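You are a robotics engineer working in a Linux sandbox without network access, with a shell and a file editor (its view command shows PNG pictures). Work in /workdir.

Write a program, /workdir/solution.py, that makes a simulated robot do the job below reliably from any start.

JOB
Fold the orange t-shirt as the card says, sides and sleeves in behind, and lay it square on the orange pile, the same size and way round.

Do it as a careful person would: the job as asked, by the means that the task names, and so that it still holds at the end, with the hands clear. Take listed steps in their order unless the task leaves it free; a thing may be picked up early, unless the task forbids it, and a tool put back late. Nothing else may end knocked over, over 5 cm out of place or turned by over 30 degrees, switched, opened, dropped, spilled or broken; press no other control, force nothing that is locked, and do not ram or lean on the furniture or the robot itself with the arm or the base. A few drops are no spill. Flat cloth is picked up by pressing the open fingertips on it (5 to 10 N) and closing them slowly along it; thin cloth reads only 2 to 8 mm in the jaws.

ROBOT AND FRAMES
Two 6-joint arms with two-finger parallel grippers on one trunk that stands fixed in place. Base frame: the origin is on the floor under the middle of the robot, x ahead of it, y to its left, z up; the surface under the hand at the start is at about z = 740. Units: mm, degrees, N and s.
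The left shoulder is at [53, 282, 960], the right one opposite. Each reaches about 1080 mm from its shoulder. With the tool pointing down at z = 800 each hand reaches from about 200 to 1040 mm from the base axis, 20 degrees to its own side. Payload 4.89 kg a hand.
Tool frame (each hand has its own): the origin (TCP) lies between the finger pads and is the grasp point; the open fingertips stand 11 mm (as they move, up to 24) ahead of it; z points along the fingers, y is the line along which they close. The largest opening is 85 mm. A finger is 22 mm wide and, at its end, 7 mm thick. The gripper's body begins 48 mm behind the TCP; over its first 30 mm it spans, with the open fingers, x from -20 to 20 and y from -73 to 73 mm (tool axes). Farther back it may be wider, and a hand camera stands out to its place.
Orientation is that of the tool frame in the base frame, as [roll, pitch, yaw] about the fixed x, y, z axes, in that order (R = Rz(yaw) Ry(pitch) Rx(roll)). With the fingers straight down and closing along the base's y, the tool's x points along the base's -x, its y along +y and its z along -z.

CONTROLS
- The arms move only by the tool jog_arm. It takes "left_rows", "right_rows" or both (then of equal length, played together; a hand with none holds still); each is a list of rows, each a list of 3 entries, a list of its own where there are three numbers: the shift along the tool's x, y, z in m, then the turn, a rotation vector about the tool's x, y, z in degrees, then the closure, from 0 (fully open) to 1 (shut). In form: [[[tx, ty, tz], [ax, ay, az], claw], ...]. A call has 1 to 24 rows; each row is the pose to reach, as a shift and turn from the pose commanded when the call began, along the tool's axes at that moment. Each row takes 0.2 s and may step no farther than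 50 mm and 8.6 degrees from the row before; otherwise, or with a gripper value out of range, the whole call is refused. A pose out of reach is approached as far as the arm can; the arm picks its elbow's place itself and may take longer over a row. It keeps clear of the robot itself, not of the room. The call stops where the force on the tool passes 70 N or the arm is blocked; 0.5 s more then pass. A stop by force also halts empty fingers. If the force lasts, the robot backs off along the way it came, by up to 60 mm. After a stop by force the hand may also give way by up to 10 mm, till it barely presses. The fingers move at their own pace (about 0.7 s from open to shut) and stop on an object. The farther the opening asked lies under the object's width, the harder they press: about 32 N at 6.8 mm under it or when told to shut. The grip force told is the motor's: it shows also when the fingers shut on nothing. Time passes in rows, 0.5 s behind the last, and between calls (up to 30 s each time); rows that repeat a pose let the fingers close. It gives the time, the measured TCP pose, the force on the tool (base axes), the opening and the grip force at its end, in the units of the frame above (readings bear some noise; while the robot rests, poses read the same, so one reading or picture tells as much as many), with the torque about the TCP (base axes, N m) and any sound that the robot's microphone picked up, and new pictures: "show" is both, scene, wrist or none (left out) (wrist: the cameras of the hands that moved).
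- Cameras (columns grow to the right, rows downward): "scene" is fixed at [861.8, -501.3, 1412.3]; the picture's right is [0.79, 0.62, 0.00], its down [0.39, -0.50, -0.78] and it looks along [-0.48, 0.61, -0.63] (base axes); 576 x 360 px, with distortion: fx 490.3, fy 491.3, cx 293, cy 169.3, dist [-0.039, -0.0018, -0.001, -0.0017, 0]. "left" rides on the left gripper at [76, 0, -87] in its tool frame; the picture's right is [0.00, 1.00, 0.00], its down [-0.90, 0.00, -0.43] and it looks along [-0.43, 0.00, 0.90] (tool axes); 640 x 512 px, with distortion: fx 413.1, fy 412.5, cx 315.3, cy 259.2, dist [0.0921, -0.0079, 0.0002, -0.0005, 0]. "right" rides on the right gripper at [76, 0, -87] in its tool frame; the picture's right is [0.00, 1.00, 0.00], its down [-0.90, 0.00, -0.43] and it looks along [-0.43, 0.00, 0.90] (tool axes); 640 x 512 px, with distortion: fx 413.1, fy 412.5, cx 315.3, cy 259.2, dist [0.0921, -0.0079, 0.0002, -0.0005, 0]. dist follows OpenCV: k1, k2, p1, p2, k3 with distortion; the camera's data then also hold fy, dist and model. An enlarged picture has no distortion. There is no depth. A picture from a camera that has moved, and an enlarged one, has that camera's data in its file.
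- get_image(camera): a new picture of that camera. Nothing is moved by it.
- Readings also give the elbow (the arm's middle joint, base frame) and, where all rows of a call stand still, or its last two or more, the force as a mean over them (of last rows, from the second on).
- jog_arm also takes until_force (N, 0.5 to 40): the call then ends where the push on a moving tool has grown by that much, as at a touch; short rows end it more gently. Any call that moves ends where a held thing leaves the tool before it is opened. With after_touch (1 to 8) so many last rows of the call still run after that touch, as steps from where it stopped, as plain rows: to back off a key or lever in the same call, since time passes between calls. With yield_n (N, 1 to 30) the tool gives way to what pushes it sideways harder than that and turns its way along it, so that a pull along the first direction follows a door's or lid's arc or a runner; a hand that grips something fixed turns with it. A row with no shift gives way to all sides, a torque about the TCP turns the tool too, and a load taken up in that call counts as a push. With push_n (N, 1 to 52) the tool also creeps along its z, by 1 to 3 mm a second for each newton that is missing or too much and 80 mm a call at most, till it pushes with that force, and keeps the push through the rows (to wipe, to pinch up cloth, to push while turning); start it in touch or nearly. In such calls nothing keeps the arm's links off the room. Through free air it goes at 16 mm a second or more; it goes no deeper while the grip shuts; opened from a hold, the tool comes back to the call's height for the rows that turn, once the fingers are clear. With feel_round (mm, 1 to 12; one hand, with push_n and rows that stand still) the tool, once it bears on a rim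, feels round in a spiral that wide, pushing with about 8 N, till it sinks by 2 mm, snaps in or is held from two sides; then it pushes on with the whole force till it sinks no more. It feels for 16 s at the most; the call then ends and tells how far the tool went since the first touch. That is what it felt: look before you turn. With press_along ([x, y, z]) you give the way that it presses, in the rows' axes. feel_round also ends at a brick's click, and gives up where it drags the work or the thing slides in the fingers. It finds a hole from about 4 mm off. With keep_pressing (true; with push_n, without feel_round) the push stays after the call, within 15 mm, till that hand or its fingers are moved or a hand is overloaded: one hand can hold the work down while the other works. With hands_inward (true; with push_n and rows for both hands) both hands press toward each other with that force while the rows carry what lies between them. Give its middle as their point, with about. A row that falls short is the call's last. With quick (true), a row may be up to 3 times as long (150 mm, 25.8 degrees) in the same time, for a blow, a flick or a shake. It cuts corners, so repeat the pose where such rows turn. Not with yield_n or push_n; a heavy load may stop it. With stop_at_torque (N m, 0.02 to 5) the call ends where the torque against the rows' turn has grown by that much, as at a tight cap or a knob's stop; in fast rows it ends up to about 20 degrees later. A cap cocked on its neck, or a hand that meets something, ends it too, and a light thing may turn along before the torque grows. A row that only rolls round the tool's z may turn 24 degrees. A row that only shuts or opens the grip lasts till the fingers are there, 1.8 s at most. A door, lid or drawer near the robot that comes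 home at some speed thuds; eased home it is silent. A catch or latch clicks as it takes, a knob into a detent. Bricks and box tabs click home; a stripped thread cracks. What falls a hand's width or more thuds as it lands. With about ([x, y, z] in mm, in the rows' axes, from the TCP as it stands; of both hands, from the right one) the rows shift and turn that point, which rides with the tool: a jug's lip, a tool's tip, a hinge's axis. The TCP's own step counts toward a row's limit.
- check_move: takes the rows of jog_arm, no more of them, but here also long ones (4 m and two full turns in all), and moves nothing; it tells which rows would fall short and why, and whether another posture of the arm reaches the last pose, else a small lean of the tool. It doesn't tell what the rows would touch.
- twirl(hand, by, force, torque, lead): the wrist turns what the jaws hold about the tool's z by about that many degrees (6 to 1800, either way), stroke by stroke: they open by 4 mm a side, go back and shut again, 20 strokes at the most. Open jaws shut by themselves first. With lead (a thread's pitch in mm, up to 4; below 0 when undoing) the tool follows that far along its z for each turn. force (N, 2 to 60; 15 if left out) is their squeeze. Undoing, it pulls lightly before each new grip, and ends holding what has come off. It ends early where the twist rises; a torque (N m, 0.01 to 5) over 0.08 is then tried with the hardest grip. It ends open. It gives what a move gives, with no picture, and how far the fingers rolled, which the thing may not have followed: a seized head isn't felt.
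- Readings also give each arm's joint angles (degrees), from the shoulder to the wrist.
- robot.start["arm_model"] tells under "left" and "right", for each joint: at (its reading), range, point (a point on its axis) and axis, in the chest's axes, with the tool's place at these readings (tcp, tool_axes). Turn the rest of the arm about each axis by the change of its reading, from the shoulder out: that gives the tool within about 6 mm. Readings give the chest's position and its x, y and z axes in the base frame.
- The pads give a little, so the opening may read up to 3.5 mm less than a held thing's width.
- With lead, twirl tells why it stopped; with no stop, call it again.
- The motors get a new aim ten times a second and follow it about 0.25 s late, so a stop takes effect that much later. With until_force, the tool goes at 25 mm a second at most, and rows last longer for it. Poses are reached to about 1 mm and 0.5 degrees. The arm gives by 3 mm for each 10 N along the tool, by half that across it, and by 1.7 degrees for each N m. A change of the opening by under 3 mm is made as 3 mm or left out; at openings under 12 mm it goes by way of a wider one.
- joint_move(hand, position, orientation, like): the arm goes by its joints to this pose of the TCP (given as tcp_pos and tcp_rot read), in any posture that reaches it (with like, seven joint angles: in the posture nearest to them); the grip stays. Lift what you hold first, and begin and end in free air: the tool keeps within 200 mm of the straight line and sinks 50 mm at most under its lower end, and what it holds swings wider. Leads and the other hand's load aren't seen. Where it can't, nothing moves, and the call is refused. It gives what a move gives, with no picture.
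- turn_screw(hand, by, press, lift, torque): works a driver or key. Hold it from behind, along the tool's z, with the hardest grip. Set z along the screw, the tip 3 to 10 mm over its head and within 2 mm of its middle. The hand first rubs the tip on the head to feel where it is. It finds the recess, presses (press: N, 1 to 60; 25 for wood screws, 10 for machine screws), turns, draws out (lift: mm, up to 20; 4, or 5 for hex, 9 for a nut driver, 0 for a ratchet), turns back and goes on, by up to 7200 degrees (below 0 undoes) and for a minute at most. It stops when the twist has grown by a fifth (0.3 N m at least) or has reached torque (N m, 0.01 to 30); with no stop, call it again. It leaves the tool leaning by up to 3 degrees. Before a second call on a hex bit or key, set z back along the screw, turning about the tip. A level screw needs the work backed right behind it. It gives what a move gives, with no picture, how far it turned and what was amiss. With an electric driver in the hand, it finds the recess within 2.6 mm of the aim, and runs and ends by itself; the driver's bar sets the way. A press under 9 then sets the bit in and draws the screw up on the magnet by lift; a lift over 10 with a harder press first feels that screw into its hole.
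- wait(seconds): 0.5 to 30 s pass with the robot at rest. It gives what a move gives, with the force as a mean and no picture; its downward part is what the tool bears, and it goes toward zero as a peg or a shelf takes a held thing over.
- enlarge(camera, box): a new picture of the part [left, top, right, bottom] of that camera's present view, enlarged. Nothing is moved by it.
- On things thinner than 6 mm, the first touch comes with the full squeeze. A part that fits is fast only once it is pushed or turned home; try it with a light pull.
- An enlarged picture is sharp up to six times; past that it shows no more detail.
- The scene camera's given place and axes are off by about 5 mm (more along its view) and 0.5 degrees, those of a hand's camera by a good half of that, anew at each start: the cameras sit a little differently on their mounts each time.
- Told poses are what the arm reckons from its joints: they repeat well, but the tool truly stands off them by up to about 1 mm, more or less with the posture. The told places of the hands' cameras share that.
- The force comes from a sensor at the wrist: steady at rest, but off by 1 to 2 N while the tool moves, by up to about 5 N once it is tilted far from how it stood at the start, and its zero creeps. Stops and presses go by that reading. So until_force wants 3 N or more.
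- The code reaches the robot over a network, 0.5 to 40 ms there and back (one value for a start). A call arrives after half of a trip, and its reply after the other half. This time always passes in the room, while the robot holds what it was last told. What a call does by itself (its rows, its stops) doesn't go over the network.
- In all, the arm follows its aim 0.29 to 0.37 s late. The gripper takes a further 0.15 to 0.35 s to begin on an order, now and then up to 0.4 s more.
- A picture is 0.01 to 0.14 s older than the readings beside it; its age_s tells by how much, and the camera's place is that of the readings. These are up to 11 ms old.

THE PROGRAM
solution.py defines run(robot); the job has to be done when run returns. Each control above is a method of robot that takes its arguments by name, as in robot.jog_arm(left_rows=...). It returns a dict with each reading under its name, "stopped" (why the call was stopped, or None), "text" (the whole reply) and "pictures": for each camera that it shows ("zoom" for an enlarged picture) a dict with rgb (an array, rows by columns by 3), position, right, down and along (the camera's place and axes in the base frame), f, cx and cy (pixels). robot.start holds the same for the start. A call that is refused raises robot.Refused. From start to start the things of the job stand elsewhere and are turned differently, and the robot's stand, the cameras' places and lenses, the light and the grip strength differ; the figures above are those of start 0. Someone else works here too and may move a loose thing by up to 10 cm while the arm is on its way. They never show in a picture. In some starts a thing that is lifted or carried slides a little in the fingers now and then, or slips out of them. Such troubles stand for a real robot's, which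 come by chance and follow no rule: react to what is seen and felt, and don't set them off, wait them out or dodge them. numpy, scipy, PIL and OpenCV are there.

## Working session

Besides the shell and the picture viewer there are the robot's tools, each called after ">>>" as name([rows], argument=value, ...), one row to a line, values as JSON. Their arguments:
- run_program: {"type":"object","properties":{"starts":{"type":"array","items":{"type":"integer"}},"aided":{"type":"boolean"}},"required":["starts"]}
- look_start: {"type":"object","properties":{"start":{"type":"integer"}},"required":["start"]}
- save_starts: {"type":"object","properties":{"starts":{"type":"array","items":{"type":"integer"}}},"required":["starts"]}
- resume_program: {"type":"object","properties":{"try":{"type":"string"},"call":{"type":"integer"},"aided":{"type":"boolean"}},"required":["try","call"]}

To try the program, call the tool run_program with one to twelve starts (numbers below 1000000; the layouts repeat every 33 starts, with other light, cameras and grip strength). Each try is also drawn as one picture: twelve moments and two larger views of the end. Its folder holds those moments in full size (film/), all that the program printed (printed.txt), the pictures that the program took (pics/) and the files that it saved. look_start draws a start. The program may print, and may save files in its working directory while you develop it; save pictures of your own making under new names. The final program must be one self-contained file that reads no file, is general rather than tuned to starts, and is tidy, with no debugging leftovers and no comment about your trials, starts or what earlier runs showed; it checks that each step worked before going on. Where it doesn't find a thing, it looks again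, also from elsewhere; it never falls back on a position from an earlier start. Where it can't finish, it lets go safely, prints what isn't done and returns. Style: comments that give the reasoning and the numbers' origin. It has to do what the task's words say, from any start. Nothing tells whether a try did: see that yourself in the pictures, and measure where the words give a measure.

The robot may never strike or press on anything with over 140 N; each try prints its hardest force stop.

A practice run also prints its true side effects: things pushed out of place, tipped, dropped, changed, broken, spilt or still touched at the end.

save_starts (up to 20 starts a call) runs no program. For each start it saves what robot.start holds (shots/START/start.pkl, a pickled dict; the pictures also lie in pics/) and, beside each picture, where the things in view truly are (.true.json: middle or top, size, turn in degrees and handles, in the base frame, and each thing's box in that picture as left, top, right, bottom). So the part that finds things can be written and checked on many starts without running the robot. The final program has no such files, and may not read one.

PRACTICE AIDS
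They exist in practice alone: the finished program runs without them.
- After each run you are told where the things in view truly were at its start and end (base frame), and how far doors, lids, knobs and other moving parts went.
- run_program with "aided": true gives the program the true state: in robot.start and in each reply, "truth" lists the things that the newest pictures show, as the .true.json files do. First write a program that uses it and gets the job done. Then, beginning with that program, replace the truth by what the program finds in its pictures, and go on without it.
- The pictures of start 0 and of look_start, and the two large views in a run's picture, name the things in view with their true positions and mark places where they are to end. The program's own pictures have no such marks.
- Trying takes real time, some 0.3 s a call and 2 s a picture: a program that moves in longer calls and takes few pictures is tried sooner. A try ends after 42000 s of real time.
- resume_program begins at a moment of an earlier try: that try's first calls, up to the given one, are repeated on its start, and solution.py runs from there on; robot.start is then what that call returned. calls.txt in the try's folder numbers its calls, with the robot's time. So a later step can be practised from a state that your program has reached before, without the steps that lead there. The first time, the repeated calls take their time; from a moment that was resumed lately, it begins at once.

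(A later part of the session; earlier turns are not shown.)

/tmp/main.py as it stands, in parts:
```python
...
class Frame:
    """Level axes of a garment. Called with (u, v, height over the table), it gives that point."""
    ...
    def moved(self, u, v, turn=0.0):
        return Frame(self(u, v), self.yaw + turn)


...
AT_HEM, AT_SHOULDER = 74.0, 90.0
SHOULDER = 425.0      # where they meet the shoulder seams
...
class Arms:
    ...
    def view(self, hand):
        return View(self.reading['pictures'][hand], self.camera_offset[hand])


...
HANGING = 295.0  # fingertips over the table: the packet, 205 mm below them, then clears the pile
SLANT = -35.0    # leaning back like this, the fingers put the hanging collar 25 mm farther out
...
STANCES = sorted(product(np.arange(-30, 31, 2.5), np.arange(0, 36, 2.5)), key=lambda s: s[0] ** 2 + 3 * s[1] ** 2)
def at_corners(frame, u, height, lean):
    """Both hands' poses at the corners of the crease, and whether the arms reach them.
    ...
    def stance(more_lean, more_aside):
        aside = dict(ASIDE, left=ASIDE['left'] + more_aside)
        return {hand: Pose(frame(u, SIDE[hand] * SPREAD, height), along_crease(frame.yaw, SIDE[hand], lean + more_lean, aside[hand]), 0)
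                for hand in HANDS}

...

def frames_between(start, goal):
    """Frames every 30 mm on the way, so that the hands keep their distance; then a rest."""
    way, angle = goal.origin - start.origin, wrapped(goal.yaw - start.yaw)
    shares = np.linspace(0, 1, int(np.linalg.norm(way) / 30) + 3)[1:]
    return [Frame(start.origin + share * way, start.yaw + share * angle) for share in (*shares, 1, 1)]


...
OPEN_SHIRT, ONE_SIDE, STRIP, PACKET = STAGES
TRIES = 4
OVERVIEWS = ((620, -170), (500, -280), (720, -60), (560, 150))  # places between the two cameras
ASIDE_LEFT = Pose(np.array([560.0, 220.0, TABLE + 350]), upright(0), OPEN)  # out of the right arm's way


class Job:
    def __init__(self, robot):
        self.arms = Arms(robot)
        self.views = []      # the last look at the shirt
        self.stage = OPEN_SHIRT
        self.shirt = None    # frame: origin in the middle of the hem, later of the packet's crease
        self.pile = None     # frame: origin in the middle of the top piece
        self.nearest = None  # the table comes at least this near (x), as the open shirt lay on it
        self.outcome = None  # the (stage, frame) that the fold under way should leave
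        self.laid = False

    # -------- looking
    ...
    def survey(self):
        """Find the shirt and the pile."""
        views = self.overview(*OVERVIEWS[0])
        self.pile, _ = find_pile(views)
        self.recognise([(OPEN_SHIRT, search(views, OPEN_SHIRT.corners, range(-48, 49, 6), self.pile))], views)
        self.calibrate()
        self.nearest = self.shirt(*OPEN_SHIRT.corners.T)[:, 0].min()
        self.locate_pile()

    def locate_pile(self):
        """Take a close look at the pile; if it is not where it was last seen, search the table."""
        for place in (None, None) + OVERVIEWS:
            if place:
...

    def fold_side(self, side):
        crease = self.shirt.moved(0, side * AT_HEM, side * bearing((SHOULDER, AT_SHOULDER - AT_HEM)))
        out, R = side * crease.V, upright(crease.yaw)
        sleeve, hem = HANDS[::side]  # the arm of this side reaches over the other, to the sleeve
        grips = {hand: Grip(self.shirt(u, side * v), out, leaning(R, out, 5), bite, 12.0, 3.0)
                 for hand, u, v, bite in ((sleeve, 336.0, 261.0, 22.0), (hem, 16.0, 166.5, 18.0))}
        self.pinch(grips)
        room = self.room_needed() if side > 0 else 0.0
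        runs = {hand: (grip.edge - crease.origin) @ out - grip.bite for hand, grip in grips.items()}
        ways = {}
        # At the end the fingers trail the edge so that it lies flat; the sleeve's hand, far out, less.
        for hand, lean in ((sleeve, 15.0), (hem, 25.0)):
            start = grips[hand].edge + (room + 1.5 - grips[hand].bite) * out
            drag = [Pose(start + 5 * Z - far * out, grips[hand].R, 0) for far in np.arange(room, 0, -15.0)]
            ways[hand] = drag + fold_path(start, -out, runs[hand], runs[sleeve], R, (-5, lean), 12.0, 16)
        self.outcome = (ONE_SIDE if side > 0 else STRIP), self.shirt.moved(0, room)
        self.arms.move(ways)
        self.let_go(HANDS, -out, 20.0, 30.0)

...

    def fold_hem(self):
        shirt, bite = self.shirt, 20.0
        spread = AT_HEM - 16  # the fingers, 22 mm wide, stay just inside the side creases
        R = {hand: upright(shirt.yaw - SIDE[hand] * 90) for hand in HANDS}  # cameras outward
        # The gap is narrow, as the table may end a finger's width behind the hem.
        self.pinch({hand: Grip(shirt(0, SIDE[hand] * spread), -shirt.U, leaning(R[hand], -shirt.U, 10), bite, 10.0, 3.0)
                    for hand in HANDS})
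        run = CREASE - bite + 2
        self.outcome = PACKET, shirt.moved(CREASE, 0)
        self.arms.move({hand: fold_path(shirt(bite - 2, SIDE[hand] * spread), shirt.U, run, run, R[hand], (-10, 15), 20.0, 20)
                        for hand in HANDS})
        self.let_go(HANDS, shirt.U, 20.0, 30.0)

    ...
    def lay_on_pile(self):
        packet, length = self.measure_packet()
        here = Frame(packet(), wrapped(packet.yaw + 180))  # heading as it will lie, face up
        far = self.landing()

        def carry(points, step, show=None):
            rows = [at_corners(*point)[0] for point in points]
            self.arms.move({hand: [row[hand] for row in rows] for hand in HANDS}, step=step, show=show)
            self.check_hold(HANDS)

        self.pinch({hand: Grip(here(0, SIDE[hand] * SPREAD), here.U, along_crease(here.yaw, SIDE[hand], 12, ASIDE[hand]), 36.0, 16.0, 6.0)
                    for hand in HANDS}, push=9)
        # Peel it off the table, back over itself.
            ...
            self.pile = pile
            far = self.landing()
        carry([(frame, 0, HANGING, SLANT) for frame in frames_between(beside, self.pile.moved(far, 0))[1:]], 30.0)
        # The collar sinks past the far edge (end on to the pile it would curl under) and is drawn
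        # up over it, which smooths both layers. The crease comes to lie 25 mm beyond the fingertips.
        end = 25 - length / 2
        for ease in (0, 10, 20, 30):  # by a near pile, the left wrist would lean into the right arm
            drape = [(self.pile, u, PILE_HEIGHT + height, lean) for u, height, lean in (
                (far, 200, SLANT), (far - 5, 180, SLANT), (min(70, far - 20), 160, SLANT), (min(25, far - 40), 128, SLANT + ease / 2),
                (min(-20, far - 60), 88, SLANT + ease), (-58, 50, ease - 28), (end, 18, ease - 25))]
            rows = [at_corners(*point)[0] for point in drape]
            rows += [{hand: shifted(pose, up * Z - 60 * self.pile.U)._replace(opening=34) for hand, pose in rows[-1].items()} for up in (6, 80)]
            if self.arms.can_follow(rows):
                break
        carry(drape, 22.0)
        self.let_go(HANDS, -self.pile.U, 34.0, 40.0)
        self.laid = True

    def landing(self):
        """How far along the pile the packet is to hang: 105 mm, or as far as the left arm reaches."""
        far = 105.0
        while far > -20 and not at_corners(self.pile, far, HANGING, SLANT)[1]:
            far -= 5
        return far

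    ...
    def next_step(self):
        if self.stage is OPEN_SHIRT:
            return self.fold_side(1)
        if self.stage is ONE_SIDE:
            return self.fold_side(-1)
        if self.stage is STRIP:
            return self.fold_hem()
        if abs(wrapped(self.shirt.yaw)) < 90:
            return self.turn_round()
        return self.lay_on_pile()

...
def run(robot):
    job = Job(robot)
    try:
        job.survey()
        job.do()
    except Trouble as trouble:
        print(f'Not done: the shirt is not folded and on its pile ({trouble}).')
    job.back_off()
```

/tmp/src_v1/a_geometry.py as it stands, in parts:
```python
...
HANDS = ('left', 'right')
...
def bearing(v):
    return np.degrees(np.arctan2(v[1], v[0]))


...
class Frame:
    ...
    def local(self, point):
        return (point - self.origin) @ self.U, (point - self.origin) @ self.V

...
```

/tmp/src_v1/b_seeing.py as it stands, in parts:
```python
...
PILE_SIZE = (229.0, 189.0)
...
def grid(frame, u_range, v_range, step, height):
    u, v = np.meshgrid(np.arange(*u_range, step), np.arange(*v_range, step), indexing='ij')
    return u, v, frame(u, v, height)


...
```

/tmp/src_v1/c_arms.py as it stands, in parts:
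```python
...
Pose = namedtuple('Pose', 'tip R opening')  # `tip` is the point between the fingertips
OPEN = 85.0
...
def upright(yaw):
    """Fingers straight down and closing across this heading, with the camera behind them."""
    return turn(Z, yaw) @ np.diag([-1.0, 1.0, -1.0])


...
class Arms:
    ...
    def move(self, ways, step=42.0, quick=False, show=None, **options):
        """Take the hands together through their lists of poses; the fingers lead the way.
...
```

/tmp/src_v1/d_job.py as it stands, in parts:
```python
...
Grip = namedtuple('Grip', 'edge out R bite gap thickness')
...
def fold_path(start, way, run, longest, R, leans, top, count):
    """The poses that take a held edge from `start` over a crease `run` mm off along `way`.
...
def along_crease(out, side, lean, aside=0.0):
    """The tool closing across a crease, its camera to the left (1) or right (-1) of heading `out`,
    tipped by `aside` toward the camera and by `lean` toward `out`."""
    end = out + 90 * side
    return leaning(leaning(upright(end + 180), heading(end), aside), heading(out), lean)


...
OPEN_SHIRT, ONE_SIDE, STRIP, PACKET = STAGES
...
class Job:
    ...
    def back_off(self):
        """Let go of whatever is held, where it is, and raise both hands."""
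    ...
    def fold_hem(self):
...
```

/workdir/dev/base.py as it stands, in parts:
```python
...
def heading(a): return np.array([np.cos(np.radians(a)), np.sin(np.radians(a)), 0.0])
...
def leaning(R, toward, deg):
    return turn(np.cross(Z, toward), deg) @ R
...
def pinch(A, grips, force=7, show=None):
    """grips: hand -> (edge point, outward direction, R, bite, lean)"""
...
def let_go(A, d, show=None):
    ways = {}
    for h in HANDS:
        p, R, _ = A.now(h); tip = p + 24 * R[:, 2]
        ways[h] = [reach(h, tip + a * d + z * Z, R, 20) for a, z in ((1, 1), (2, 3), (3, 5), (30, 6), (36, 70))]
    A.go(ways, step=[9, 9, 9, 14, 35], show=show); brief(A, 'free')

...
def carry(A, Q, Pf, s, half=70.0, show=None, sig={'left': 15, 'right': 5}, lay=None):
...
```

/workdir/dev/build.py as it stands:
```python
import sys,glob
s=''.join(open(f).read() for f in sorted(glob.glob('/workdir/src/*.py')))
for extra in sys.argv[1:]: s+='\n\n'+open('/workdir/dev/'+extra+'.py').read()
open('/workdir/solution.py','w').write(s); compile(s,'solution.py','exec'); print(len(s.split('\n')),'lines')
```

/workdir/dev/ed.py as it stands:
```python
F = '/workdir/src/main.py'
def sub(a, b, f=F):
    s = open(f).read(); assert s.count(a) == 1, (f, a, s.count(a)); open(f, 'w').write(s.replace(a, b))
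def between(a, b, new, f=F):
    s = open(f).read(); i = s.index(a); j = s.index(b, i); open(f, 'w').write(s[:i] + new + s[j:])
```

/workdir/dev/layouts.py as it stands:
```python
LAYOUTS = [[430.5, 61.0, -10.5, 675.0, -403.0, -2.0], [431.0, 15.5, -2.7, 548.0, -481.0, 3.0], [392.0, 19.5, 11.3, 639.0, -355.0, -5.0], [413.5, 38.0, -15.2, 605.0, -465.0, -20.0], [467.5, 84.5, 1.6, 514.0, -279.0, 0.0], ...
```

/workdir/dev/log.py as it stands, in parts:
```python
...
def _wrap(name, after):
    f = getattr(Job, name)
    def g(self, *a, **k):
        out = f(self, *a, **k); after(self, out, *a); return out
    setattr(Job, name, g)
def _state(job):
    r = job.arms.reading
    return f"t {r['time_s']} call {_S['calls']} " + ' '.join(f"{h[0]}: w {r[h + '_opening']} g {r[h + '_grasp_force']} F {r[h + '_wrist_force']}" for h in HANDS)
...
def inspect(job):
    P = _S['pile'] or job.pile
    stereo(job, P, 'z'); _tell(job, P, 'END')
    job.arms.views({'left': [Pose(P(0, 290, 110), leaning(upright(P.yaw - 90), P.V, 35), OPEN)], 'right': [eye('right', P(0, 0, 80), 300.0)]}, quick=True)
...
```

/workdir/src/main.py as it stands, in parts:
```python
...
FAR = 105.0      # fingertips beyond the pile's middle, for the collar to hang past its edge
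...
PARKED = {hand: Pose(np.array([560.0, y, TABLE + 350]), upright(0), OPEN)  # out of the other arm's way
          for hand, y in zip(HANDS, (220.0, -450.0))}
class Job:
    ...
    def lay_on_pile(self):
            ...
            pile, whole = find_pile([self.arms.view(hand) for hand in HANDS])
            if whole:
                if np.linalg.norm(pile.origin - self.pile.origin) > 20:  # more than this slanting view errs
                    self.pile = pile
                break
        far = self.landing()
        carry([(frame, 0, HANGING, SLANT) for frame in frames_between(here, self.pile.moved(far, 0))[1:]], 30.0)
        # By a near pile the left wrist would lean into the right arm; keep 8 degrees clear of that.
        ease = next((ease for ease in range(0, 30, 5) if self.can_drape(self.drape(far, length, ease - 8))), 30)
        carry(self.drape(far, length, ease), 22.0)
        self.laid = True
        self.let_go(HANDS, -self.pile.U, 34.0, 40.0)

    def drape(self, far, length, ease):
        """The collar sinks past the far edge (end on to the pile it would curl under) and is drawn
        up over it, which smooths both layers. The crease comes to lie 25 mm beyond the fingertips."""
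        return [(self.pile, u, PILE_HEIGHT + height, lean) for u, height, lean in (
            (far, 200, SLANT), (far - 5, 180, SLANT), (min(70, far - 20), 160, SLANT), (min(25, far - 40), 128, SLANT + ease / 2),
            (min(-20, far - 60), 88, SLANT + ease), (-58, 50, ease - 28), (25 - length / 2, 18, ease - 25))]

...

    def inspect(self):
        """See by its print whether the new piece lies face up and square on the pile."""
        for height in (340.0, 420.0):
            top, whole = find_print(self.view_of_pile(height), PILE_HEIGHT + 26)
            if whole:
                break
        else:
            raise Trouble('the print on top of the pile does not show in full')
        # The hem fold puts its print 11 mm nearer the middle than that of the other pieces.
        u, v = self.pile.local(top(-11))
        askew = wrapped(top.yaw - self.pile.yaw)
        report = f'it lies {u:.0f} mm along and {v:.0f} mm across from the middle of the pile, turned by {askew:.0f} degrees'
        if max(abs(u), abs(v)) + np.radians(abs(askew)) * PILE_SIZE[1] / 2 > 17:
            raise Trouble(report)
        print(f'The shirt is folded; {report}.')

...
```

View /workdir/dev/v.png

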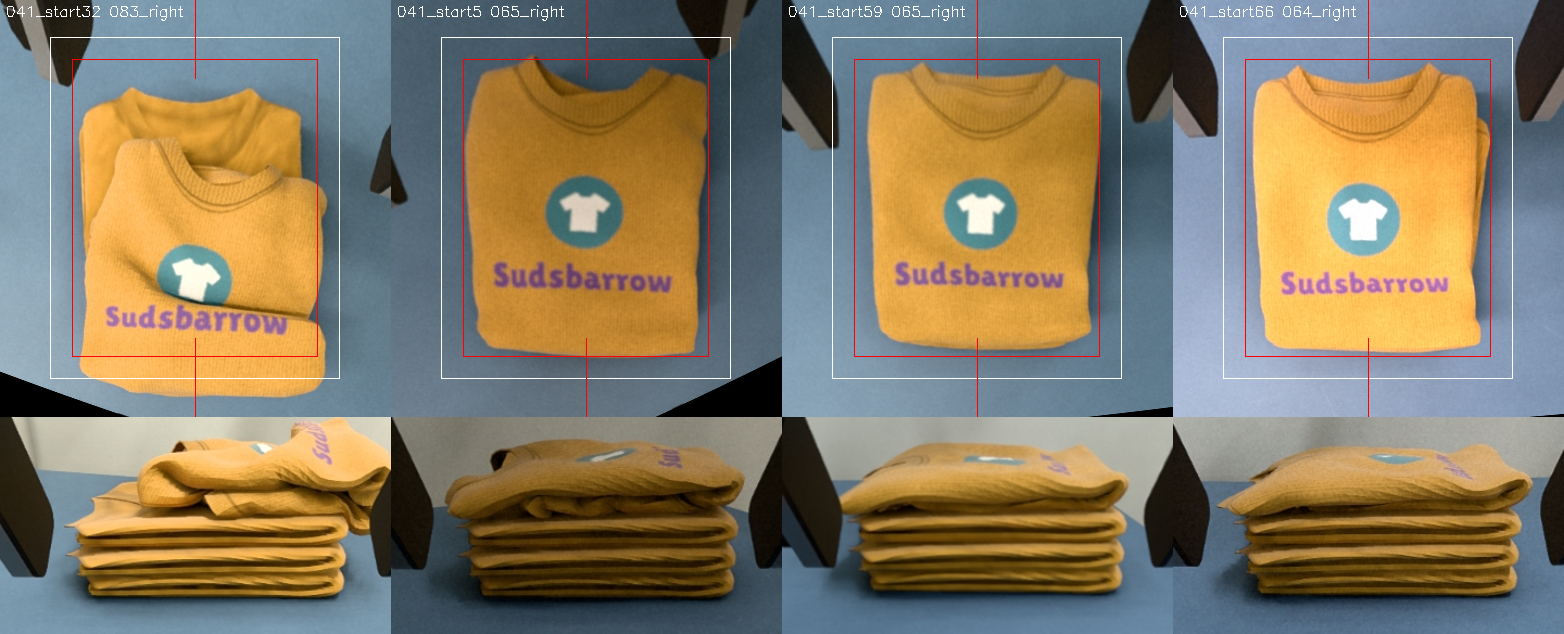

